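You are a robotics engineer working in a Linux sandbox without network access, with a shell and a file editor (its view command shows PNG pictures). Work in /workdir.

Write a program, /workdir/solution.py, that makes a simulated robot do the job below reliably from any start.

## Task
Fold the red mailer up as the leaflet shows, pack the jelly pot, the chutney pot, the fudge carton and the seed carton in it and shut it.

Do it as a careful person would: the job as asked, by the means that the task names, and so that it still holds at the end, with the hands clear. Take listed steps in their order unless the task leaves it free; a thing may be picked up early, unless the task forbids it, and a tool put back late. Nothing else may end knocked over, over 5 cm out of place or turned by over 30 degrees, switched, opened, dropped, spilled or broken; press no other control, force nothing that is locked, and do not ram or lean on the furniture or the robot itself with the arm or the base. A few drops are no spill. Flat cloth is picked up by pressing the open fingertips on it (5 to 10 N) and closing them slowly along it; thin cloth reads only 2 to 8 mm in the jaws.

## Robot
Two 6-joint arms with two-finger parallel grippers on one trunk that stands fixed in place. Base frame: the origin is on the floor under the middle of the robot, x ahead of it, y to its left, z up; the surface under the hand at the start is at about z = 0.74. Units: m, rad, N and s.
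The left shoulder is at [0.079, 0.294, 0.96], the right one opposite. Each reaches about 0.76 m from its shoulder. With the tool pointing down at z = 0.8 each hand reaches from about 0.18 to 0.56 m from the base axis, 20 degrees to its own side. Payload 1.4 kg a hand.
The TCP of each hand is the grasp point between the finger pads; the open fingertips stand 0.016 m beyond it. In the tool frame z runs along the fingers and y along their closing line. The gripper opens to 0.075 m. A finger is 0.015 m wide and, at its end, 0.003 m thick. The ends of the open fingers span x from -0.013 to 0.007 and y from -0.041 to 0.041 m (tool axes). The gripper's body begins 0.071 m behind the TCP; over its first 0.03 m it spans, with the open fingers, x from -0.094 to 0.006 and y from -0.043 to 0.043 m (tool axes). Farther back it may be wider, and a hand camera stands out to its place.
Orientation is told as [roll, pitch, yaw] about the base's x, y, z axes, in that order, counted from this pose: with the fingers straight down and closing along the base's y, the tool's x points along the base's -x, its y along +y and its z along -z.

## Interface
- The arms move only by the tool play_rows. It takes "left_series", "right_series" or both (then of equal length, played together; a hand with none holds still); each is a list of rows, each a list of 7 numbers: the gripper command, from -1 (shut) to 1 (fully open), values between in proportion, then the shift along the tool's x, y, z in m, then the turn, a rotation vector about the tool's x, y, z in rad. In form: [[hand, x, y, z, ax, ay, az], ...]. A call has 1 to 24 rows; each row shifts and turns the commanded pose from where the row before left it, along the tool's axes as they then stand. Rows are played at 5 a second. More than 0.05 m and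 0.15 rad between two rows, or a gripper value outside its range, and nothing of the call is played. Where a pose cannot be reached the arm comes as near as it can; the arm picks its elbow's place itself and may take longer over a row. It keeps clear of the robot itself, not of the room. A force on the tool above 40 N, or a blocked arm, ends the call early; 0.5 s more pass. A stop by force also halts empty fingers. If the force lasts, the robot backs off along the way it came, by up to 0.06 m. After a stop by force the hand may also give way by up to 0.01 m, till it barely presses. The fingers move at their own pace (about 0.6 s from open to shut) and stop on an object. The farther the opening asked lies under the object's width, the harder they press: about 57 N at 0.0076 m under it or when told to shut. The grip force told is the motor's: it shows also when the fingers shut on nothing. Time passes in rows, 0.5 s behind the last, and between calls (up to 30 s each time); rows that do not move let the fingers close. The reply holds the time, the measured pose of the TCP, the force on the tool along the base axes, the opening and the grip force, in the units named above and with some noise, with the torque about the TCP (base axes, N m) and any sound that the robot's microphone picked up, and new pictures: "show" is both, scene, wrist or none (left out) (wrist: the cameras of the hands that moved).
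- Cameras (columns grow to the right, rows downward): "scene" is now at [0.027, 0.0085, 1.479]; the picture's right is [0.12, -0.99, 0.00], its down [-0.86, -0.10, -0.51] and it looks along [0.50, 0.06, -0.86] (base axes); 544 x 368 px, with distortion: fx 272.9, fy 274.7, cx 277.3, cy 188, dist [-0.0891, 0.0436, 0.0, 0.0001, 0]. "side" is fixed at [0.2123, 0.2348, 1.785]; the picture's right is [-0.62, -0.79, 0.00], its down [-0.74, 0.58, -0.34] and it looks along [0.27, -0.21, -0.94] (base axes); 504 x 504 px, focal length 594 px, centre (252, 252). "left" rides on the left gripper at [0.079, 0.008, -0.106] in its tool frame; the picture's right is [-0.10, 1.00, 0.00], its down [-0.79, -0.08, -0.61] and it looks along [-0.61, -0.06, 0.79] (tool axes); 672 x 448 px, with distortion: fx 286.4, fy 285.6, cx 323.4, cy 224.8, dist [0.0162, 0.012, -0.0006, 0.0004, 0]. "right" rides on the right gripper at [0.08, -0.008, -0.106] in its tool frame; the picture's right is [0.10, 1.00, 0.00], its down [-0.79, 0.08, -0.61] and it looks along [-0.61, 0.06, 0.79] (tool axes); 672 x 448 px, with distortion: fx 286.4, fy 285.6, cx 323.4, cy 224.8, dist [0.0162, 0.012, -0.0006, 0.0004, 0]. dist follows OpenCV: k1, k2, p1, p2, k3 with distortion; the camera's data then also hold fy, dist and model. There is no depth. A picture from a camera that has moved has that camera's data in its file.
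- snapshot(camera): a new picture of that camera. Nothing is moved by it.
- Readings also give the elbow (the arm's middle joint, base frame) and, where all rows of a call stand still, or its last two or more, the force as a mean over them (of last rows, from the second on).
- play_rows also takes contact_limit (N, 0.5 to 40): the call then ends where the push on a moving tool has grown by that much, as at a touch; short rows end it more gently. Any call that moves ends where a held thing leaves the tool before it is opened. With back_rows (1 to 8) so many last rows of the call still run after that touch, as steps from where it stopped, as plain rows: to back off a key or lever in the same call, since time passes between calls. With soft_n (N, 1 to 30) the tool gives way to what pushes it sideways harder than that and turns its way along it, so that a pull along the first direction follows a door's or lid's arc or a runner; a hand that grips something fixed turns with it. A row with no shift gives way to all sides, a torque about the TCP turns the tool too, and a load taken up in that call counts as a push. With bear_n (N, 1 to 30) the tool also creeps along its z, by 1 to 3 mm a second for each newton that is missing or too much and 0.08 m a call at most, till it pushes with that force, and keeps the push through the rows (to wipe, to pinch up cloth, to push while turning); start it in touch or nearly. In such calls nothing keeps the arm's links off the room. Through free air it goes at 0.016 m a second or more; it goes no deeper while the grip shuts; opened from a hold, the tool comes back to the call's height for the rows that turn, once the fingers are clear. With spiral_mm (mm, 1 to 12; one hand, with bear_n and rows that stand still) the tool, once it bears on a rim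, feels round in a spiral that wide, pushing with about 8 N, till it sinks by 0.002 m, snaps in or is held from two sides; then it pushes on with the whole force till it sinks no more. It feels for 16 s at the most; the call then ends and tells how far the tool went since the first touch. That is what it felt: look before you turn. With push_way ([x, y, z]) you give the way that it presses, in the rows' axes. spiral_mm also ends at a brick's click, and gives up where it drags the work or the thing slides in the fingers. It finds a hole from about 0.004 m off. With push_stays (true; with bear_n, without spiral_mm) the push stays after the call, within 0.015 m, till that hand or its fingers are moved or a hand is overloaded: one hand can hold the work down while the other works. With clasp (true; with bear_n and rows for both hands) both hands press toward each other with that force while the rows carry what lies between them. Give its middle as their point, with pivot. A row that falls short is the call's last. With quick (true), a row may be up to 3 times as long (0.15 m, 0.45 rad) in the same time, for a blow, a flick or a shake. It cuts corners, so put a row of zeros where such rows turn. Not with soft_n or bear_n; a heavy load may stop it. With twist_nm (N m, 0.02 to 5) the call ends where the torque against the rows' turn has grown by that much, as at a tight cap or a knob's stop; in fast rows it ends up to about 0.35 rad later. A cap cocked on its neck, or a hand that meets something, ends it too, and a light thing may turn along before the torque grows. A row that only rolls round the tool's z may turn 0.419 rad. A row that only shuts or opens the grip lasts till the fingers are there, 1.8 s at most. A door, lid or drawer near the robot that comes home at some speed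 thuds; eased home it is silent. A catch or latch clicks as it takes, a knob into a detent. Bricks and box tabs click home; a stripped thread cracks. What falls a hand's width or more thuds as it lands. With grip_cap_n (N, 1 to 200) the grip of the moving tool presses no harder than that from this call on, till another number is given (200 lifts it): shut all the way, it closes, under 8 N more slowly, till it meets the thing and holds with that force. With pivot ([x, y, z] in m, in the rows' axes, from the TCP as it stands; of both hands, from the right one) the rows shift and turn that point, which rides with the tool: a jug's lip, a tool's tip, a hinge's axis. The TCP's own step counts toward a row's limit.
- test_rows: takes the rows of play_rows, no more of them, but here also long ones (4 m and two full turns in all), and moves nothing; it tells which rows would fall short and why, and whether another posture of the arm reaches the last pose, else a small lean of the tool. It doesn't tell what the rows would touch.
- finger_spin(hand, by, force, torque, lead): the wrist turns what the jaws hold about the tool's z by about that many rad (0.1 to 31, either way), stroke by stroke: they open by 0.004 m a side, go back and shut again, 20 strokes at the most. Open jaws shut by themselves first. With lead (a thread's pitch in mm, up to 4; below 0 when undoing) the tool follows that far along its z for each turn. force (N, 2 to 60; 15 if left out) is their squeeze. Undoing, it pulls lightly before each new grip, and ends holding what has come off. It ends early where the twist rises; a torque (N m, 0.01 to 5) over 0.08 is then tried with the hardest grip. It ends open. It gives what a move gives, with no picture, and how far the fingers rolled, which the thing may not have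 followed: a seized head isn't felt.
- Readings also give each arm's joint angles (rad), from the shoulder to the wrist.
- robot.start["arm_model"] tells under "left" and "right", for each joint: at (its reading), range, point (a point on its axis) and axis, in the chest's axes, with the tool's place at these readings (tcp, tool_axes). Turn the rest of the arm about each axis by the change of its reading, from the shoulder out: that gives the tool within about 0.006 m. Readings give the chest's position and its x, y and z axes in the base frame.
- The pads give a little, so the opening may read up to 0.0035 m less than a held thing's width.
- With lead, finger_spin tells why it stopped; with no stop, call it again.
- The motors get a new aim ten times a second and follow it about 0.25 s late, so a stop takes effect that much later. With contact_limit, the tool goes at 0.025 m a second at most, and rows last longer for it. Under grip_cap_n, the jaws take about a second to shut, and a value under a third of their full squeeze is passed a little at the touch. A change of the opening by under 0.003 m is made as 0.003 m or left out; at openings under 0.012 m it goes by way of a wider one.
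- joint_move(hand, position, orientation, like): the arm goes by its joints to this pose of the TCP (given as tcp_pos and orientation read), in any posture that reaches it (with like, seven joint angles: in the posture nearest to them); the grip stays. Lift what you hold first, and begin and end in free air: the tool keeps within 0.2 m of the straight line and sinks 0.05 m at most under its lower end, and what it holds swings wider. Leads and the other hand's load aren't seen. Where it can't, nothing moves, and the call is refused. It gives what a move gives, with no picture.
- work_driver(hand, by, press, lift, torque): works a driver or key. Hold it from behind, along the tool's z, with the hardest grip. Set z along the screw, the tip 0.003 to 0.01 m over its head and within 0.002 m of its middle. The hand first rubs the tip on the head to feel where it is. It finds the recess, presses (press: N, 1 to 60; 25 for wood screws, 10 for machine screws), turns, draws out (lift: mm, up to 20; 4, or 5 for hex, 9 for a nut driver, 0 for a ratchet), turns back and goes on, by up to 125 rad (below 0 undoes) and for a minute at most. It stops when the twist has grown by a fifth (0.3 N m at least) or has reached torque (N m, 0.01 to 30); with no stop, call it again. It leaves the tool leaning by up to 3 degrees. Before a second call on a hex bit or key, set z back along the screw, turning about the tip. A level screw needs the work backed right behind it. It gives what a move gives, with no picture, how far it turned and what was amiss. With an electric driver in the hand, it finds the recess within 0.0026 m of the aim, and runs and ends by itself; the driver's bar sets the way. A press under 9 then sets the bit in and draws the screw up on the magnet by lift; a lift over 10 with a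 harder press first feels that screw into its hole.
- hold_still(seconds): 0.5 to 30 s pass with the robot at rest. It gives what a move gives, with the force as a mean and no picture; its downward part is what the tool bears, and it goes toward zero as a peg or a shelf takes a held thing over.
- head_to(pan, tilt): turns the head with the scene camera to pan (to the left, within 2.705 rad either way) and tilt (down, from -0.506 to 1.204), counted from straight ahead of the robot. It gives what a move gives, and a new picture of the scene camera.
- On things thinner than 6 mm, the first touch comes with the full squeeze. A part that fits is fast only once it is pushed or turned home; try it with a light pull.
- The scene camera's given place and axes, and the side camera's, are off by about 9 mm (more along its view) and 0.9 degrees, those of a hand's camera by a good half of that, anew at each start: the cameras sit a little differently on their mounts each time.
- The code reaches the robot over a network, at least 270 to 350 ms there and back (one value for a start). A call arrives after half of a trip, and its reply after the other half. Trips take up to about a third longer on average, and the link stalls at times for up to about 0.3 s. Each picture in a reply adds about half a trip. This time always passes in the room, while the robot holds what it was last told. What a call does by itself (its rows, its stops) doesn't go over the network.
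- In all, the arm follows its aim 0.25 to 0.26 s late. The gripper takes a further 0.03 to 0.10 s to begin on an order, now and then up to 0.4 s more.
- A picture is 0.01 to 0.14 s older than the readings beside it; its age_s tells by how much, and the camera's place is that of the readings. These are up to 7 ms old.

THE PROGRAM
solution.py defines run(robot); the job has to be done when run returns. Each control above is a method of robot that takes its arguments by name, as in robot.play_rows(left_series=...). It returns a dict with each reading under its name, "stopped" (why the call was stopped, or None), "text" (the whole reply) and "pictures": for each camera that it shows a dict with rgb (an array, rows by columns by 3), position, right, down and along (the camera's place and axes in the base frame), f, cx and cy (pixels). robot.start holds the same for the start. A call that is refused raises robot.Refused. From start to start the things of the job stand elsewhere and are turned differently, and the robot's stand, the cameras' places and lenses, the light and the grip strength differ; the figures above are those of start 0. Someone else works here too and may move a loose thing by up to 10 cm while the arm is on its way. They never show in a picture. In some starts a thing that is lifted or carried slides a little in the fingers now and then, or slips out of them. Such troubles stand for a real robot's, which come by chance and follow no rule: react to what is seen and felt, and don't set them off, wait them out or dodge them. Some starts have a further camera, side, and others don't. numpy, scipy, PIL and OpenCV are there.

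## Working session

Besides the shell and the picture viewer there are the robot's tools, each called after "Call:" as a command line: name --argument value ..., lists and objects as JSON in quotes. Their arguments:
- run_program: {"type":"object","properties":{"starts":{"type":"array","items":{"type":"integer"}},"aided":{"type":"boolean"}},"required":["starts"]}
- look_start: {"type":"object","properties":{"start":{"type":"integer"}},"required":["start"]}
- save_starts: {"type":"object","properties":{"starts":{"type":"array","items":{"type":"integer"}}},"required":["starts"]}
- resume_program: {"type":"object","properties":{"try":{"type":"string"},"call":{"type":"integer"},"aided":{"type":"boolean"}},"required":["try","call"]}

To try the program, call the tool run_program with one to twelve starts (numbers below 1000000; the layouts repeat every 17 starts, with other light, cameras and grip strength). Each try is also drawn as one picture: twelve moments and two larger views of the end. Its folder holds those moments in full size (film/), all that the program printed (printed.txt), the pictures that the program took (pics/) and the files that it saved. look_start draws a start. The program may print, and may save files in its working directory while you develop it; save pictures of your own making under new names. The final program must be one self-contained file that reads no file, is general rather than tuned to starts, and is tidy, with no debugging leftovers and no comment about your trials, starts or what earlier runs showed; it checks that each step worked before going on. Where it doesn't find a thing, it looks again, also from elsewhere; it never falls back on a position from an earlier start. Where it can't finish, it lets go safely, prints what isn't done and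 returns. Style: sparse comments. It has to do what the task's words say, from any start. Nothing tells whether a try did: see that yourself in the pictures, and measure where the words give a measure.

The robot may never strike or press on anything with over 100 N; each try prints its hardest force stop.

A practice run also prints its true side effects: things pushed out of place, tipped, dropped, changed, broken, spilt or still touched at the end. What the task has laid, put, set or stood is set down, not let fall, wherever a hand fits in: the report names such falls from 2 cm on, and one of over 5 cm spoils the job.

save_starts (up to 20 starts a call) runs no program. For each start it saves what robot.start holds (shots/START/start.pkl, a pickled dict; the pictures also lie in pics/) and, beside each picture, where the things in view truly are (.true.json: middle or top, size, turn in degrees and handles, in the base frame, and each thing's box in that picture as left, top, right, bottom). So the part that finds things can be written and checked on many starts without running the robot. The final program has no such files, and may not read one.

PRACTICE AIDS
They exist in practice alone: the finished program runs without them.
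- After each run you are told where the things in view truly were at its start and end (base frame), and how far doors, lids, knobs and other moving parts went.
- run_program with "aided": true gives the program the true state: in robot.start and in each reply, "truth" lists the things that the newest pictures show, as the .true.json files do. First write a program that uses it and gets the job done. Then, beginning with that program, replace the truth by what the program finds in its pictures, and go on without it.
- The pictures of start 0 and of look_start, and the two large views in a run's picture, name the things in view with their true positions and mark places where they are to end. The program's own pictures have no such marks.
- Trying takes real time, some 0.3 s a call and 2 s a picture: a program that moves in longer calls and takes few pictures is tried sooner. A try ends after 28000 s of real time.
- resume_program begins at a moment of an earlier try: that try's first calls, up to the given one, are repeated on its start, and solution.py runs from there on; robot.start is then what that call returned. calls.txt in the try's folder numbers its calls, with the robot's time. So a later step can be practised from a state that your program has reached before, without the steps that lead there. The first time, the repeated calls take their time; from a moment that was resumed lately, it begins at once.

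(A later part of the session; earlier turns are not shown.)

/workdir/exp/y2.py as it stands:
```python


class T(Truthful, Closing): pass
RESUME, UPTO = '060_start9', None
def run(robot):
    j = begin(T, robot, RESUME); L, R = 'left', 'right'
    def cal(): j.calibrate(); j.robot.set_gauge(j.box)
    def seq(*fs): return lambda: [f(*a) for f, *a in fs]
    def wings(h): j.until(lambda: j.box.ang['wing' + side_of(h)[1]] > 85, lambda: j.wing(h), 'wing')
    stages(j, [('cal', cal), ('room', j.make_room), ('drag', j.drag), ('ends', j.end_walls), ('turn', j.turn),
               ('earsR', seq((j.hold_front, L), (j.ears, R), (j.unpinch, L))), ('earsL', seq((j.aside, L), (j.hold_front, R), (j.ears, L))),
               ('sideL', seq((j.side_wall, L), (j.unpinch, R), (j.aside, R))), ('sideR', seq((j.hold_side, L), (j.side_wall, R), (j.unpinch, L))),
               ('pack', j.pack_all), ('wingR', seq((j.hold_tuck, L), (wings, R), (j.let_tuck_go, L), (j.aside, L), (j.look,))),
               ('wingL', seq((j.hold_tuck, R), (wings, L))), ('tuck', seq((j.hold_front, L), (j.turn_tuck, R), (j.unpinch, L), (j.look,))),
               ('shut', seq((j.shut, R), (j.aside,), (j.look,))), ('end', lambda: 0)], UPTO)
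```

```bash
cd /workdir && ls && wc -l src/*.py exp/y2.py
```

```text
__pycache__
cal.py
cal2.py
dev.py
exp
geo.py
lg
mk.sh
mk2.sh
mont.py
pics
rect.py
runs
shots
solution.py
src
src_v1
src_v2a
start0
t1.py
t2.py
t3.py
tips.py
tmp
  108 src/debug.py
   84 src/drag.py
  175 src/fold.py
  140 src/goods.py
  125 src/job.py
  109 src/kin.py
   95 src/lid.py
  124 src/model.py
  140 src/motion.py
   38 src/pack.py
  125 src/plan.py
  120 src/scene.py
  277 src/track.py
  177 src/walls.py
   84 src/xlib.py
   15 exp/y2.py
 1936 total
```

```bash
cd /workdir && cat mk2.sh && cat src/kin.py src/model.py
```

```text
#!/bin/bash
cd /workdir/src; cat kin.py model.py track.py scene.py motion.py plan.py job.py goods.py drag.py fold.py walls.py pack.py lid.py debug.py ../"$1" > ../solution.py; cd ..; python3 -m py_compile solution.py
import re

import numpy as np
import cv2
from scipy.spatial.transform import Rotation as Rot

R0 = np.diag([-1., 1., -1.])
SIDE = {'left': 1., 'right': -1.}
Q_LO = np.array([-2.583, -1.536, 0.035, -1.536, 0.035, -2.059])
Q_HI = np.array([3.019, 2.059, 3.054, 1.536, 3.107, 2.059])
# What the calibration finds: each camera's shift and turn on its mount, then its arm's errors (see fk).
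OFF = {camera: np.zeros(18) for camera in ('left', 'right', 'scene', 'side')}
AS_TOLD = np.zeros(18)


def vec(*a):
    return np.array(a, float)


TABLE = .74
U, V, UP = np.eye(3)


def unit(v):
    v = np.asarray(v, float)
    return v / np.linalg.norm(v)


def rotv(v):
    return cv2.Rodrigues(np.asarray(v, float))[0]


def logr(R):
    return Rot.from_matrix(R).as_rotvec()


def rx(deg):
    return rotv([np.radians(deg), 0, 0])


def ry(deg):
    return rotv([0, np.radians(deg), 0])


def rz(deg):
    return rotv([0, 0, np.radians(deg)])


def wrap(a, half=np.pi):
    return (a + half) % (2 * half) - half


def arm_errors(hand, off):
    """The true joint angles less their readings, and the turn and shift of the whole arm."""
    off = OFF[hand] if off is None else off
    foot, R = vec(.06, .3 * SIDE[hand], .96), rotv(off[15:])
    return off[6:12], R, foot - R @ foot + off[12:15]


def fk(hand, q, links=False, off=None):
    """The TCP pose for joint angles (one set or many), and on request each joint's place and axis."""
    s, (zero, R, t), out = SIDE[hand], arm_errors(hand, off), []
    pts = [(.06, .3 * s, .96), (.08, .3 * s, .96), (.08, .3 * s, 1.224), (.325, .3 * s, 1.284),
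           (.399, .3 * s, 1.284), (.399, .3 * s, 1.284)]
    axes = [(0, 0, -s), (0, 1, 0), (0, 1, 0), (0, 1, 0), (0, 0, s), (-s, 0, 0)]
    for p, (x, y, z), d in zip(np.array(pts), axes, (q + zero - [0, 0, np.pi / 2, 0, np.pi / 2, 0]).T):
        K, at = np.array([[0, -z, y], [z, 0, -x], [-y, x, 0]]), R @ p + t
        R = R @ (np.eye(3) + np.sin(d)[..., None, None] * K + (1 - np.cos(d))[..., None, None] * (K @ K))
        t = at - R @ p
        out.append((R @ p + t, R @ vec(x, y, z)))
    pose = R @ vec(.5653, .3 * s, 1.24) + t, R @ np.array([[0, 0, 1.], [0, 1, 0], [-1, 0, 0]])
    return (*pose, out) if links else pose


def ik(hand, p, R, off=None):
    """Joint angles for a TCP pose and the least room left to a joint's end (rad, below 0: out of reach)."""
    s, (zero, A, t) = SIDE[hand], arm_errors(hand, off)
    p, R = A.T @ (p - t), A.T @ R
    w = p + R @ vec(-.044, 0, -.1663) - vec(.06, .3 * s, .96)
    az = np.arctan2(w[1], w[0])
    T = rotv([0, 0, -az]) @ R
    z = T[:, 2]
    side = np.arcsin(np.clip(z[1], -1, 1))
    pitch = np.arctan2(-z[2], z[0])
    X = rotv([0, 0, -side]) @ rotv([0, -pitch, 0]) @ T[:, 1]
    roll = np.arctan2(X[2], X[1])
    r, h = np.hypot(w[0], w[1]) - .02 - .074 * np.cos(pitch), w[2] + .074 * np.sin(pitch)
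    a, b, d = .264, np.hypot(.245, .06), np.hypot(r, h)
    over = max(0., d - (a + b))
    d = min(d, a + b - 1e-9)
    q2 = np.arctan2(r, h) - np.arccos(np.clip((a * a + d * d - b * b) / (2 * a * d), -1, 1))
    q3 = np.pi - np.arccos(np.clip((a * a + b * b - d * d) / (2 * a * b), -1, 1)) + np.arctan2(.06, .245)
    q = vec(-s * az, q2, q3, pitch - q2 - q3 + np.pi / 2, np.pi / 2 + s * side, -s * roll) - zero
    room = min((q - Q_LO).min(), (Q_HI - q).min(), q[2] - .45 - 10 * over)
    return q, room


def jacobian(hand, q, point):
    links = fk(hand, q, True)[2]
    return np.array([np.r_[np.cross(a, point - o), a] for o, a in links]).T


KP = vec(80, 80, 80, 10, 10, 10)


def loaded(hand, p, R, point, force):
    """The command under which the soft arm stands at p, R while its point pushes with that force."""
    q = ik(hand, p, R)[0]
    return fk(hand, q + jacobian(hand, q, point)[:3].T @ force / KP)


# The mailer. Its frame: u to the right, v toward the lid, w up from the table.
CARD = .003


def _mirror(half):
    return half + [(-u, v) for u, v in reversed(half)]


def _panels():
    notch = [(10.5 * np.sin(a), -116.5 + 10.5 * np.cos(a)) for a in np.radians([15, 45, 70, 90])]
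    corner = [(62 + 25 * np.cos(a), 259.5 + 25 * np.sin(a)) for a in np.radians([0, 22, 45, 68, 90])]
    ear = [(100, 62.5), (149, 62.5), (154, 66), (154, 99.5), (128.5, 113.5), (100, 115.5)]
    out = {'base': (None, (0, 59), (-1, 0), _mirror([(103, -59), (103, 59)])),
           'front': ('base', (0, -59), (-1, 0), _mirror(notch + [(100, -116.5), (100, -59)])),
           'back': ('base', (0, 59), (1, 0), _mirror([(100, 59), (100, 117.2)])),
           'lid': ('back', (0, 117.2), (1, 0), _mirror([(92, 117.2), (92, 232)])),
           'tuck': ('lid', (0, 232), (1, 0), _mirror([(87, 232)] + corner))}
    for s, n in ((1, 'R'), (-1, 'L')):
        for name, parent, at, poly in (
                ('fear', 'front', 100, [(u, -v) for u, v in ear]),
                ('bear', 'back', 100, ear),
                ('outer', 'base', 103, [(103, -60.5), (161.2, -60.5), (161.2, 60.5), (103, 60.5)]),
                ('top', 'outer' + n, 161.2, [(161.2, -56.5), (168, -56.5), (168, 56.5), (161.2, 56.5)]),
                ('inner', 'top' + n, 168, [(168, -56), (222.5, -53.5), (222.5, 53.5), (168, 56)]),
                ('wing', 'lid', 92, [(92, 119.5), (102, 123), (112, 131), (122, 142), (133, 157), (140, 170),
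                                     (140, 208), (92, 225)])):
            out[name + n] = (parent, (s * at, 0), (0, -s), [(s * u, v) for u, v in poly])
    table = {}
    for name, (parent, at, axis, poly) in out.items():
        poly = np.array(poly, float) / 1000
        if cv2.contourArea(poly.astype(np.float32), True) < 0:
            poly = poly[::-1]
        table[name] = (parent, vec(at[0] / 1000, at[1] / 1000, CARD / 2), vec(*axis, 0), poly)
    return table


PANELS = _panels()
NAMES = list(PANELS)
SLOTS = [np.array([(s * .093, t * .019), (s * .098, t * .019), (s * .098, t * .043), (s * .093, t * .043)])
         for s in (1, -1) for t in (1, -1)]


def frames(ang):
    """Each panel's turn and shift from the flat blank, for hinge angles in degrees; the base can tip backward."""
    out = {}
    for name, (parent, at, axis, _) in PANELS.items():
        R, t = out.get(parent, (np.eye(3), np.zeros(3)))
        J = rotv(axis * np.radians(ang.get(name, 0.)))
        out[name] = (R @ J, t + R @ (at - J @ at))
    return out


def inside(poly, pts):
    a, b = poly, np.roll(poly, -1, 0)
    x, y = pts[:, :1], pts[:, 1:2]
    cross = ((a[:, 1] > y) != (b[:, 1] > y)) & (
        x < a[:, 0] + (y - a[:, 1]) * (b[:, 0] - a[:, 0]) / (b[:, 1] - a[:, 1] + 1e-12))
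    return cross.sum(1) % 2 == 1


def _edges(step=.004):
    """Points on the panels' edges: panel, the panel whose hinge it is (0 at a cut), place, outward normal."""
    rows = []
    loops = [(k, PANELS[n][3], 1) for k, n in enumerate(NAMES)]
    loops += [(0, p if cv2.contourArea(p.astype(np.float32), True) > 0 else p[::-1], -1) for p in SLOTS]
    for k, poly, sign in loops:
        for a, b in zip(poly, np.roll(poly, -1, 0)):
            size = np.linalg.norm(b - a)
            n = max(1, int(size / step))
            out = sign * vec(b[1] - a[1], a[0] - b[0]) / size
            for p in a + np.outer((np.arange(n) + .5) / n, b - a):
                across = [max(k, i) for i, name in enumerate(NAMES) if i != k and inside(PANELS[name][3], (p + .0007 * out)[None])[0]]
                if not (abs(p[0]) > .22 and .017 < abs(p[1]) < .045):
                    rows.append((k, max(across, default=0), *p, 0, *out, 0))
    rows = np.array(rows)
    return rows[:, 0].astype(int), rows[:, 1].astype(int), rows[:, 2:5], rows[:, 5:]


EDGE_PANEL, EDGE_HINGE, EDGE_AT, EDGE_OUT = _edges()


def carried_by(hinges):
    """Which panels turn with these hinges."""
    out = {}
    for name, (parent, *_) in PANELS.items():
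        out[name] = name in hinges or out.get(parent, False)
    return np.array(list(out.values()))


def first_hit(F, eye, pts, own):
    """How far along the line from the eye to each point (1: at it) another panel than its own is met."""
    hit = np.full(len(pts), np.inf)
    for k, name in enumerate(NAMES):
        R, t = F[name]
        e, P = R.T @ (eye - t), (pts - t) @ R
        f = (np.clip(e[2], .0002, CARD - .0002) - e[2]) / (P[:, 2] - e[2] + 1e-12)
        at, poly = e[:2] + f[:, None] * (P[:, :2] - e[:2]), PANELS[name][3]
        near = np.flatnonzero((f > 0) & (f < hit) & (own != k) & (at > poly.min(0)).all(1) & (at < poly.max(0)).all(1))
        if len(near):
            near = near[inside(poly, at[near])]
            hit[near] = f[near]
    return hit


class Mailer:
    def __init__(self, o, yaw, ang=None):
        self.o, self.yaw, self.ang = np.array(o, float), float(yaw), {**dict.fromkeys(NAMES, 0.), **(ang or {})}
        self.R = rz(self.yaw)

    def moved(self, x=0., y=0., yaw=0., **hinges):
        return Mailer(self.o + (x, y, 0), self.yaw + yaw, {k: a + hinges.get(k, 0.) for k, a in self.ang.items()})

    def world(self, pts):
        return self.o + np.asarray(pts, float) @ self.R.T

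    def local(self, pts):
        return (np.asarray(pts, float) - self.o) @ self.R


def place(F, panel, flat):
    R, t = np.array([F[n][0] for n in NAMES]), np.array([F[n][1] for n in NAMES])
    return np.einsum('nij,nj->ni', R[panel], flat) + t[panel]
```

```bash
cd /workdir && cat src/track.py src/scene.py
```

```text
def hand_hulls(p, R, gap):
    """Convex pieces that cover a gripper with its camera."""
    out = []
    for s in (-1, 1):
        rings = [[(x, s * (gap / 2 + y), z) for x in xs for y in (0, thick)] for xs, thick, z in
                 (((.006, -.005), .003, .016), ((.006, -.028), .008, -.008), ((.006, -.075), .028, -.06))]
        out += [rings[0] + rings[1], rings[1] + rings[2]]
    wide = max(.045, gap / 2 + .028)
    for xs, ys, zs in (((-.1, .008), (-wide, wide), (-.092, -.056)), ((-.075, -.013), (-.031, .031), (-.2, -.09)),
                       ((.07, .105), (-.022, .022), (-.135, -.1)), ((-.02, .08), (-.012, .012), (-.14, -.118))):
        out.append([(x, y, z) for x in xs for y in ys for z in zs])
    return [p + np.array(h) @ R.T for h in out]


def arm_hulls(hand, q):
    links = fk(hand, q, True)[2]
    ball = np.array([(x, y, z) for x in (-1, 0, 1) for y in (-1, 0, 1) for z in (-1, 0, 1) if x or y or z], float)
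    ball /= np.linalg.norm(ball, axis=1, keepdims=True)
    return [np.r_[links[i][0] + ball * r, links[i + 1][0] + ball * r] for i, r in ((1, .06), (2, .065), (3, .058))]


def redness(c):
    return np.log((c[..., 0] + 6) / (c[..., 1] + 6))


class View:
    """A picture, with its camera's true place p and axes R."""

    def __init__(self, name, pic, arms):
        self.name, self.rgb = name, np.asarray(pic['rgb'])
        self.img = cv2.GaussianBlur(self.rgb.astype(np.float32), (0, 0), .6)
        self.h, self.w = self.rgb.shape[:2]
        self.f = vec(pic['f'], pic.get('fy', pic['f']))
        self.c = vec(pic['cx'], pic['cy']) - .5
        self.k = np.array(pic.get('dist', np.zeros(5)), float)
        self.arms = {h: (arms.joints(h), arms.opening(h)) for h in SIDE}
        p, R = np.array(pic['position'], float), Rot.from_matrix(np.c_[pic['right'], pic['down'], pic['along']]).as_matrix()
        o, A = arms.reading(name) if name in SIDE else (0, np.eye(3))
        self.told = A.T @ (p - o), A.T @ R
        self.refresh()

    def mount(self, off):
        p, R = self.told
        return p + R @ off[:3], R @ rotv(off[3:6])

    def camera(self, off):
        p, R = self.mount(off)
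        o, A = fk(self.name, self.arms[self.name][0], off=off) if self.name in SIDE else (0, np.eye(3))
        return o + A @ p, A @ R

    def refresh(self):
        """Places the camera, and marks as blind what the robot hides."""
        self.p, self.R = self.camera(OFF[self.name])
        mask = np.zeros((self.h, self.w), np.uint8)
        for hand, (q, gap) in self.arms.items():
            hulls = hand_hulls(*fk(hand, q), gap)
            for hull in hulls[:5] if hand == self.name else hulls + arm_hulls(hand, q):
                Q = (hull - self.p) @ self.R
                if (Q[:, 2] > .02).sum() > 2:
                    px = np.clip(self.pixels(Q[Q[:, 2] > .02]), -3000, 3000)
                    cv2.fillConvexPoly(mask, cv2.convexHull(px.astype(np.int32)), 1)
        self.blind = cv2.dilate(mask, np.ones((9, 9), np.uint8))

    def pixels(self, Q):
        xy = Q[..., :2] / np.maximum(Q[..., 2:], 1e-3)
        r2 = np.minimum((xy ** 2).sum(-1, keepdims=True), 3.)
        k1, k2, p1, p2, k3 = self.k
        tang = 2 * xy * (xy @ vec(p2, p1))[..., None] + r2 * vec(p2, p1)
        return (xy * (1 + r2 * (k1 + r2 * (k2 + r2 * k3))) + tang) * self.f + self.c

    def project(self, P):
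        return self.pixels((P - self.p) @ self.R)

    def on_level(self, px, z):
        K = np.array([[self.f[0], 0, self.c[0]], [0, self.f[1], self.c[1]], [0, 0, 1]])
        xy = cv2.undistortPoints(np.asarray(px, float).reshape(-1, 1, 2), K, self.k).reshape(-1, 2)
        d = np.c_[xy, np.ones(len(xy))] @ self.R.T
        return self.p + d * ((z - self.p[2]) / d[:, 2:])

    def sample(self, px, img=None):
        grid = px.astype(np.float32).reshape(len(px), -1, 2)
        img = self.img if img is None else img
        out = cv2.remap(img, grid, None, cv2.INTER_LINEAR, borderMode=cv2.BORDER_CONSTANT, borderValue=(1, 1, 1))
        return out.reshape(px.shape[:-1] + img.shape[2:])

    def sees(self, px):
        return self.sample(px, self.blind) == 0


def visible_edges(view, m, panels):
    """The edge points that the view shows: panel, place on the blank, pixel, normal, pixels between points,
    and whether more card lies behind."""
    F, eye, bend = frames(m.ang), m.local(view.p), np.r_[0, [m.ang[n] for n in NAMES[1:]]][EDGE_HINGE]
    k = np.flatnonzero(panels[EDGE_PANEL] & ((EDGE_HINGE == 0) | (np.abs(bend) > 25)))
    panel, out = EDGE_PANEL[k], EDGE_OUT[k]
    up = np.array([(F[n][0].T @ (eye - F[n][1]))[2] > CARD / 2 for n in NAMES])[panel]
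    flat = EDGE_AT[k] + CARD * np.outer(up, UP) + out * (.0024 * (.5 - up) * sd(bend[k]))[:, None]
    P, beyond, further = [place(F, panel, flat + d) for d in (0, .001 * out, .004 * np.cross(UP, out))]
    px = view.project(m.world(P))
    across, along = view.project(m.world(beyond)) - px, view.project(m.world(further)) - px
    size = np.linalg.norm(along, axis=1) + 1e-9
    n = along[:, ::-1] * (1, -1) / size[:, None]
    width = (n * across).sum(1)
    ok = np.flatnonzero(view.sees(px) & (np.abs(width) > .03 * size) & ((m.world(P) - view.p) @ view.R[:, 2] > .04))
    hit = first_hit(F, eye, beyond[ok], panel[ok])
    ok, backed = ok[hit > .999], np.isfinite(hit[hit > .999])
    return panel[ok], flat[ok], px[ok], (n * np.sign(width)[:, None])[ok], size[ok], backed


def match_edges(view, m, reach, panels):
    """Looks across each visible edge for the end of the red or, with card behind it, for a step in the shade."""
    panel, flat, px, n, size, backed = visible_edges(view, m, panels)
    if not len(panel):
        return None
    s = np.arange(-reach - 4, reach + 4.1, .5)
    col = view.sample(px[:, None] + s[:, None] * n[:, None])
    red, shade = np.cumsum([np.clip((redness(col) - RED) / .25 + .5, 0, 1), np.log(col[..., 0] + 6)], 2)
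    i = np.arange(8, len(s) - 8)
    within = (red[:, i - 1] - red[:, i - 7]) / 6
    step = np.abs(shade[:, i + 4] - shade[:, i] - shade[:, i - 1] + shade[:, i - 5]) / 4
    score = within - (red[:, i + 3] - red[:, i]) / 3
    score = np.maximum(score, backed[:, None] * within * .9 * np.tanh(step / .2))
    near = score * np.exp(-.25 * (s[i] / max(reach, 3)) ** 2)
    k, best = np.arange(len(panel)), near.argmax(1)
    j = i[best]
    a, b = col[k, j - 5], col[k, j + 4]
    mix = ((col[k[:, None], j[:, None] + np.arange(-5, 5)] - b[:, None]) * (a - b)[:, None]).sum(2)
    mix = np.clip(mix / (((a - b) ** 2).sum(1)[:, None] + 1e-6), 0, 1)
    found = px + (s[j] - 2.75 + .5 * mix.sum(1))[:, None] * n
    good = (score[k, best] > .5) & view.sees(found + 3 * n)
    close = (score * np.exp(-.5 * (s[i] / np.clip(size / 2, 1.2, 5)[:, None]) ** 2)).max(1)
    support = (close - .4 - .6 * (1 - within.max(1))) @ np.minimum(size / 4, 1)
    return dict(panel=panel[good], flat=flat[good], px=found[good], n=n[good], tried=panel, support=support)


def support(m, views, panels):
    """How well the pictures bear out the edges of these panels."""
    matches = [match_edges(v, m, 3 if v.name == 'scene' else 8, panels) for v in views]
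    return sum(e['support'] for e in matches if e)


ALL = carried_by(['base'])
RED = .6
APEX = vec(.006, .0012, .016)
OFF_SD = np.r_[.007, .007, .009, np.radians([.6, .6, .6, .7, .5, .6, 2, 2, 2.3]), .007, .005, .003, np.radians([.8, .8, .1])]
JITTER_SD = np.r_[[.0008] * 3, np.radians([.16] * 3)]


def fingertips(views):
    """The pixels of a hand's two open fingertips: the tops of what stays grey in all its pictures."""
    view, out = views[0], []
    warm = np.mean([v.img[..., 0] - .6 * v.img[..., 2] for v in views], 0)
    for guess in view.pixels((open_tips(view) - view.told[0]) @ view.told[1]):
        corner = guess.astype(int) - (55, 60)
        crop = warm[corner[1]:corner[1] + 130, corner[0]:corner[0] + 110]
        level = np.percentile(crop, (4, 70)).mean()
        fine = cv2.resize(crop, None, fx=4, fy=4, interpolation=cv2.INTER_CUBIC) < level
        parts = cv2.connectedComponents(fine.astype(np.uint8))[1]
        body = parts == np.bincount(parts[-8:][fine[-8:]], minlength=2).argmax()
        top = np.argmax(body.sum(1) >= 8)
        if top < 8 or not 8 < body[top + 24:top + 25].sum() < 80:
            return None
        out.append(corner + (vec(np.nonzero(body[top:top + 12])[1].mean() + .5, top) / 4 - .5))
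    return np.array(out)


def open_tips(view):
    return np.array([APEX * (1, s, 1) + (0, s * view.arms[view.name][1] / 2, 0) for s in (-1, 1)])


def fit(m, views, free, reaches=(14, 8, 4, 3), tips=None, panels=ALL):
    """Fits the mailer's free values (name: how far each may be off) to its edges in the views.
    With tips, each hand's fingertip pixels, it also fits OFF."""
    cameras = [] if tips is None else sorted({v.name for v in views})
    n, k = len(free), len(free) + 18 * len(cameras)
    sd = np.r_[list(free.values()), np.tile(OFF_SD, len(cameras)), np.tile(JITTER_SD, len(views))]
    x, eye = np.zeros(len(sd)), np.eye(len(sd))
    at = {name: np.arange(18) + n + 18 * i for i, name in enumerate(cameras)}
    for name in cameras:
        x[at[name]] = OFF[name]

    def mailer(x):
        return m.moved(**dict(zip(free, x)))

    def aim(i, x):
        v, y = views[i], x[k + 6 * i:k + 6 * i + 6]
        p, R = v.camera(x[at[v.name]] if cameras else OFF[v.name])
        return p + R @ (y[:3] - np.cross(y[3:], (0, 0, .14))), R @ rotv(y[3:])

    def miss(v, e, P, p, R):
        return ((v.pixels((P - p) @ R) - e['px']) * e['n']).sum(1)

    def tip_miss(v, x):
        p, R = v.mount(x[at[v.name]])
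        return (v.pixels((open_tips(v) - p) @ R) - tips[v.name]).ravel()

    for reach in reaches:
        for i, v in enumerate(views):
            if cameras:
                OFF[v.name][:] = x[at[v.name]]
                v.refresh()
            v.p, v.R = aim(i, x)
            v.edges = match_edges(v, mailer(x), reach, panels)
        for scale in (reach / 2, reach / 4, max(reach / 8, .6)):
            H, g = np.diag(1 / sd ** 2), x / sd ** 2
            shapes = [(s, frames(s.ang)) for s in [mailer(x)] + [mailer(x + eye[j] * sd[j] * 1e-3) for j in range(n)]]
            for i, v in enumerate(views):
                if v.edges and len(v.edges['px']):
                    e, own = v.edges, np.r_[at.get(v.name, []), k + 6 * i + np.arange(6)].astype(int)
                    P, *others = [s.world(place(F, e['panel'], e['flat'])) for s, F in shapes]
                    here = aim(i, x)
                    r = e['miss'] = miss(v, e, P, *here)
                    J = [miss(v, e, Q, *here) for Q in others] + [miss(v, e, P, *aim(i, x + eye[j] * sd[j] * 1e-3)) for j in own]
                    own = np.r_[np.arange(n), own]
                    J = (np.array(J) - r).T / (sd[own] * 1e-3)
                    w = 1 / (1 + (r / scale) ** 2) ** 2 / max(2 * scale, 2.5) ** 2
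                    H[np.ix_(own, own)] += J.T @ (J * w[:, None])
                    g[own] += J.T @ (r * w)
            for name in tips or ():
                v, own = next(v for v in views if v.name == name), at[name]
                r = tip_miss(v, x)
                J = (np.array([tip_miss(v, x + eye[j] * sd[j] * 1e-3) for j in own]) - r).T / (sd[own] * 1e-3)
                H[np.ix_(own, own)] += J.T @ J / 1.2 ** 2
                g[own] += J.T @ r / 1.2 ** 2
            x = x - np.linalg.solve(H, g)
    for name in cameras:
        OFF[name][:] = x[at[name]]
    out = mailer(x)
    out.spread = dict(zip(free, np.sqrt(np.diag(np.linalg.inv(H)))))
    out.hits, out.tried = np.zeros(len(NAMES)), np.zeros(len(NAMES))
    for i, v in enumerate(views):
        v.jitter = x[k + 6 * i:k + 6 * i + 6]  #D
        if v.edges and len(v.edges['px']):
            out.hits += np.bincount(v.edges['panel'][np.abs(v.edges['miss']) < 1.5], minlength=len(NAMES))
            out.tried += np.bincount(v.edges['tried'], minlength=len(NAMES))
    return out


def top_view(view, xs, ys, z):
    """The picture laid on a level, rows along x and columns along y, and where it shows that level."""
    px = view.project(np.stack(np.broadcast_arrays(xs[:, None], ys, z), -1))
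    return view.sample(px), view.sees(px)


def find_blank(view, cell=.005):
    xs, ys = np.arange(-.1, .95, cell), np.arange(-.65, .65, cell)
    colour, seen = top_view(view, xs, ys, TABLE + CARD)
    red = (np.where(redness(colour) > RED, 1, -1) * seen).astype(np.float32)
    best, half = (0, None), int(.32 / cell)
    for yaw in range(-180, 180, 4):
        shape = np.zeros((2 * half + 1,) * 2, np.uint8)
        for *_, poly in PANELS.values():
            cv2.fillPoly(shape, [np.round((poly @ rz(yaw)[:2, :2].T)[:, ::-1] / cell + half).astype(np.int32)], 1)
        weights = 2. * shape - cv2.dilate(shape, np.ones((9, 9), np.uint8))
        _, score, _, (j, i) = cv2.minMaxLoc(cv2.matchTemplate(red, weights.astype(np.float32), cv2.TM_CCORR))
        if score / np.abs(weights).sum() > best[0]:
            best = score / np.abs(weights).sum(), Mailer((xs[i + half], ys[j + half], TABLE), yaw)
    return best[1] if best[0] > .45 else None


def track(m, views, expected):
    """The mailer as the views show it, from how it was and what its hinges should stand at now."""
    place, moved = dict(x=.01, y=.01, yaw=3), carried_by(expected)
    before, m = m.ang, Mailer(m.o, m.yaw, {**m.ang, **expected})
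    m = fit(m, views[:1], place, (8, 4), panels=ALL if moved.sum() > 8 else ~moved)
    if expected:
        m = max((m.moved(**{n: f * (before[n] - a) for n, a in expected.items()}) for f in np.arange(0, 1.01, .1)),
                key=lambda m: support(m, views, moved))
    for name in expected:
        panels, low, high = carried_by([name]), *sorted((before[name], expected[name]))
        turns = np.arange(low - 15, high + 20, 2 if panels.sum() > 3 else 4) - m.ang[name]
        m = max((m.moved(**{name: t}) for t in turns),
                key=lambda m: support(m, views, panels) - .03 * abs(m.ang[name] - expected[name]))
    free = {name: 5 if name in expected or abs(a) > 3 else .7 for name, a in m.ang.items()}
    return fit(m, views, {**place, **free}, (9, 5, 3))


def tints(colour):
    return -np.diff(np.log(colour + 6), axis=-1)


def wood_tint(view):
    """The table's tint and brightness in this picture."""
    colour, seen = top_view(view, np.arange(.3, .6, .01), np.arange(-.55, .55, .01), TABLE)
    colour = colour[seen & (redness(colour) < .45) & (tints(colour)[..., 1] > .25)]
    return (np.median(tints(colour), 0), np.median(colour[:, 1])) if len(colour) > 20 else (vec(.25, .45), 110.)


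class Table:
    """The top's near and side edges, and the two ends of the leaflet's foot."""

    def __init__(self, view, cell=.004):
        xs, ys = np.arange(.1, .9, cell), np.arange(-.8, .8, cell)
        colour, seen = top_view(view, xs, ys, TABLE)
        tint, bright = wood_tint(view)
        off, lit = tints(colour) - tint, colour[..., 1] / bright
        wood = (np.abs(off) < (.08, .14)).all(2) & (lit > .62)
        pale = (off[..., 1] < -.2) & (lit > .9)
        seen &= redness(colour) < RED

        def edge(wood, seen, places):
            share = (wood & seen).sum(1) / np.maximum(seen.sum(1), 1)
            return places[np.argmax(np.r_[(share[:-1] < .4) & (seen[:-1].sum(1) > 10), True])]

        rows, columns = np.flatnonzero(xs < .36)[::-1], np.abs(ys) < .4
        self.near = edge(wood[rows][:, columns], seen[rows][:, columns], xs[rows])
        rows = (xs > .35) & (xs < .8)
        self.left, self.right = [edge(wood[rows].T[c], seen[rows].T[c], ys[c])
                                 for c in (np.flatnonzero(ys > .48), np.flatnonzero(ys < -.48)[::-1])]
        pale &= (xs > .5)[:, None] & (ys < self.left - .03) & (ys > self.right + .03)
        _, parts, stats, _ = cv2.connectedComponentsWithStats(pale.astype(np.uint8))
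        self.foot = np.array([(.9, self.right), (.9, self.left)])
        if len(stats) > 1 and stats[1:, 4].max() * cell ** 2 > .008:
            sheet = parts == 1 + stats[1:, 4].argmax()
            hull = cv2.convexHull(np.argwhere(sheet))[:, 0] * cell + (xs[0], ys[0])
            hull = cv2.approxPolyDP(hull.astype(np.float32), .012, True)[:, 0]
            ends = [e for e in np.stack([hull, np.roll(hull, 1, 0)], 1) if abs(e[0, 1] - e[1, 1]) > .2]
            if ends:
                self.foot = min(ends, key=lambda e: e[:, 0].sum()).astype(float)
                self.foot = self.foot[self.foot[:, 1].argsort()]

    def far(self, y):
        """How far ahead the top is free."""
        (x0, y0), (x1, y1) = self.foot
        return np.interp(y, (y0 - .1, y0 - .03, y1 + .03, y1 + .1), (.9, x0, x1, .9))

    def holds(self, p, rim=0.):
        x, y = p[..., 0], p[..., 1]
        return (x > self.near + rim) & (x < self.far(y) - rim) & (y < self.left - rim) & (y > self.right + rim)


# Length, width, height; the label's half sizes; the tints of the rim round it and of the sides, against the wood.
GOODS = {'jelly pot': ((.044, .044, .032), (.0165, .0165), (-.06, .17), (-.03, .2)),
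         'chutney pot': ((.044, .044, .032), (.0165, .0165), (-.5, .02), (-.35, .05)),
         'fudge carton': ((.06, .034, .02), (.025, .0115), (-.18, -.25), (-.1, -.14)),
         'seed carton': ((.056, .038, .018), (.023, .012), (-.42, -.07), (-.32, .04))}
LABEL = (-.22, -.355)


def outline(name, half, yaw):
    turn = np.radians(np.arange(0, 360, 15))
    shape = np.c_[np.cos(turn), np.sin(turn)] if 'pot' in name else np.array([(1, 1), (1, -1), (-1, -1), (-1, 1)])
    return (shape * half) @ rz(yaw)[:2, :2].T


def match_good(view, name, near, reach=.02, cell=.00125):
    """How badly a good's picture fits near a point (0: perfectly, 1: like bare wood), its place and its yaw."""
    (length, width, height), label, rim, sides = GOODS[name]
    half, top = int(.062 / cell), vec(*near[:2], TABLE + height)
    grid = np.arange(-half - int(reach / cell), half + int(reach / cell) + 1) * cell
    colour, seen = top_view(view, top[0] + grid, top[1] + grid, top[2])
    tint = np.clip(tints(colour) - wood_tint(view)[0], -.55, .3)
    picture = np.dstack([tint, (tint ** 2).sum(2), np.ones(seen.shape)]) * (seen & (redness(colour) < RED + .1))[..., None]
    foot, blur = (view.p - top)[:2] * height / (view.p[2] - TABLE), np.linalg.norm(view.p - top) / view.f[0] / cell

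    def paint(layers):
        drawn = np.zeros((2 * half + 1, 2 * half + 1, 2), np.float32)
        for points, value in layers:
            cv2.fillConvexPoly(drawn, cv2.convexHull(np.round((points[:, ::-1] / cell + half) * 16).astype(np.int32)), value, shift=4)
        return drawn

    def at(yaw):
        shape, around = [outline(name, (length / 2 + d, width / 2 + d), yaw) for d in (0, .007)]
        skirt = np.r_[shape, shape + foot * (.25 if 'pot' in name else 1)]
        model = cv2.GaussianBlur(paint([(skirt, sides), (shape, rim), (outline(name, label, yaw), LABEL)]), (0, 0), .9 * blur)
        layers = [(np.r_[around, around + foot], 0 if 'pot' in name else 1)]
        window = paint(layers + [(np.r_[shape, around - .007 * unit(foot)], 1)])[..., :1]
        strength = (model ** 2).sum(2, keepdims=True)
        weights = np.dstack([-2 * model, np.ones(window.shape), .4 * strength]) * window / (strength * window).sum()
        miss = .6 + cv2.matchTemplate(picture.astype(np.float32), weights.astype(np.float32), cv2.TM_CCORR)
        i, j = np.unravel_index(miss.argmin(), miss.shape)
        return miss[i, j], vec(top[0] + grid[i + half], top[1] + grid[j + half], TABLE), yaw

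    best = min(map(at, [0] if 'pot' in name else range(0, 180, 15)), key=lambda b: b[0])
    return best if 'pot' in name else min(map(at, best[2] + np.arange(-8, 9, 2)), key=lambda b: b[0])


def within_reach(p):
    return np.hypot(p[0] - .06, abs(p[1]) - .3) < .68


def find_goods(view, table, names, cell=.003):
    """The places and yaws of those of the named goods that the picture shows on the table."""
    xs, ys = np.arange(table.near, .8, cell), np.arange(table.right, table.left, cell)
    colour, seen = top_view(view, xs, ys, TABLE + .025)
    tint, bright = wood_tint(view)
    pale = seen & (tints(colour)[..., 1] < tint[1] - .17) & (colour[..., 1] > .8 * bright) & (redness(colour) < tint[0] - .08)
    _, _, stats, middles = cv2.connectedComponentsWithStats(cv2.morphologyEx(pale.astype(np.uint8), cv2.MORPH_CLOSE, np.ones((3, 3))))
    spots = [vec(xs[int(i)], ys[int(j)]) for (j, i), area in zip(middles, stats[:, 4] * cell ** 2) if 2e-4 < area < .005]
    tries = [(*match_good(view, name, spot, cell=.002), name) for spot in spots if table.holds(spot, .015) and within_reach(spot) for name in names]
    found = {}
    for miss, at, yaw, name in sorted(tries, key=lambda t: t[0]):
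        if miss < .35 and name not in found and all(np.linalg.norm(at - other) > .036 for other, _ in found.values()):
            found[name] = at, yaw
    return found
```

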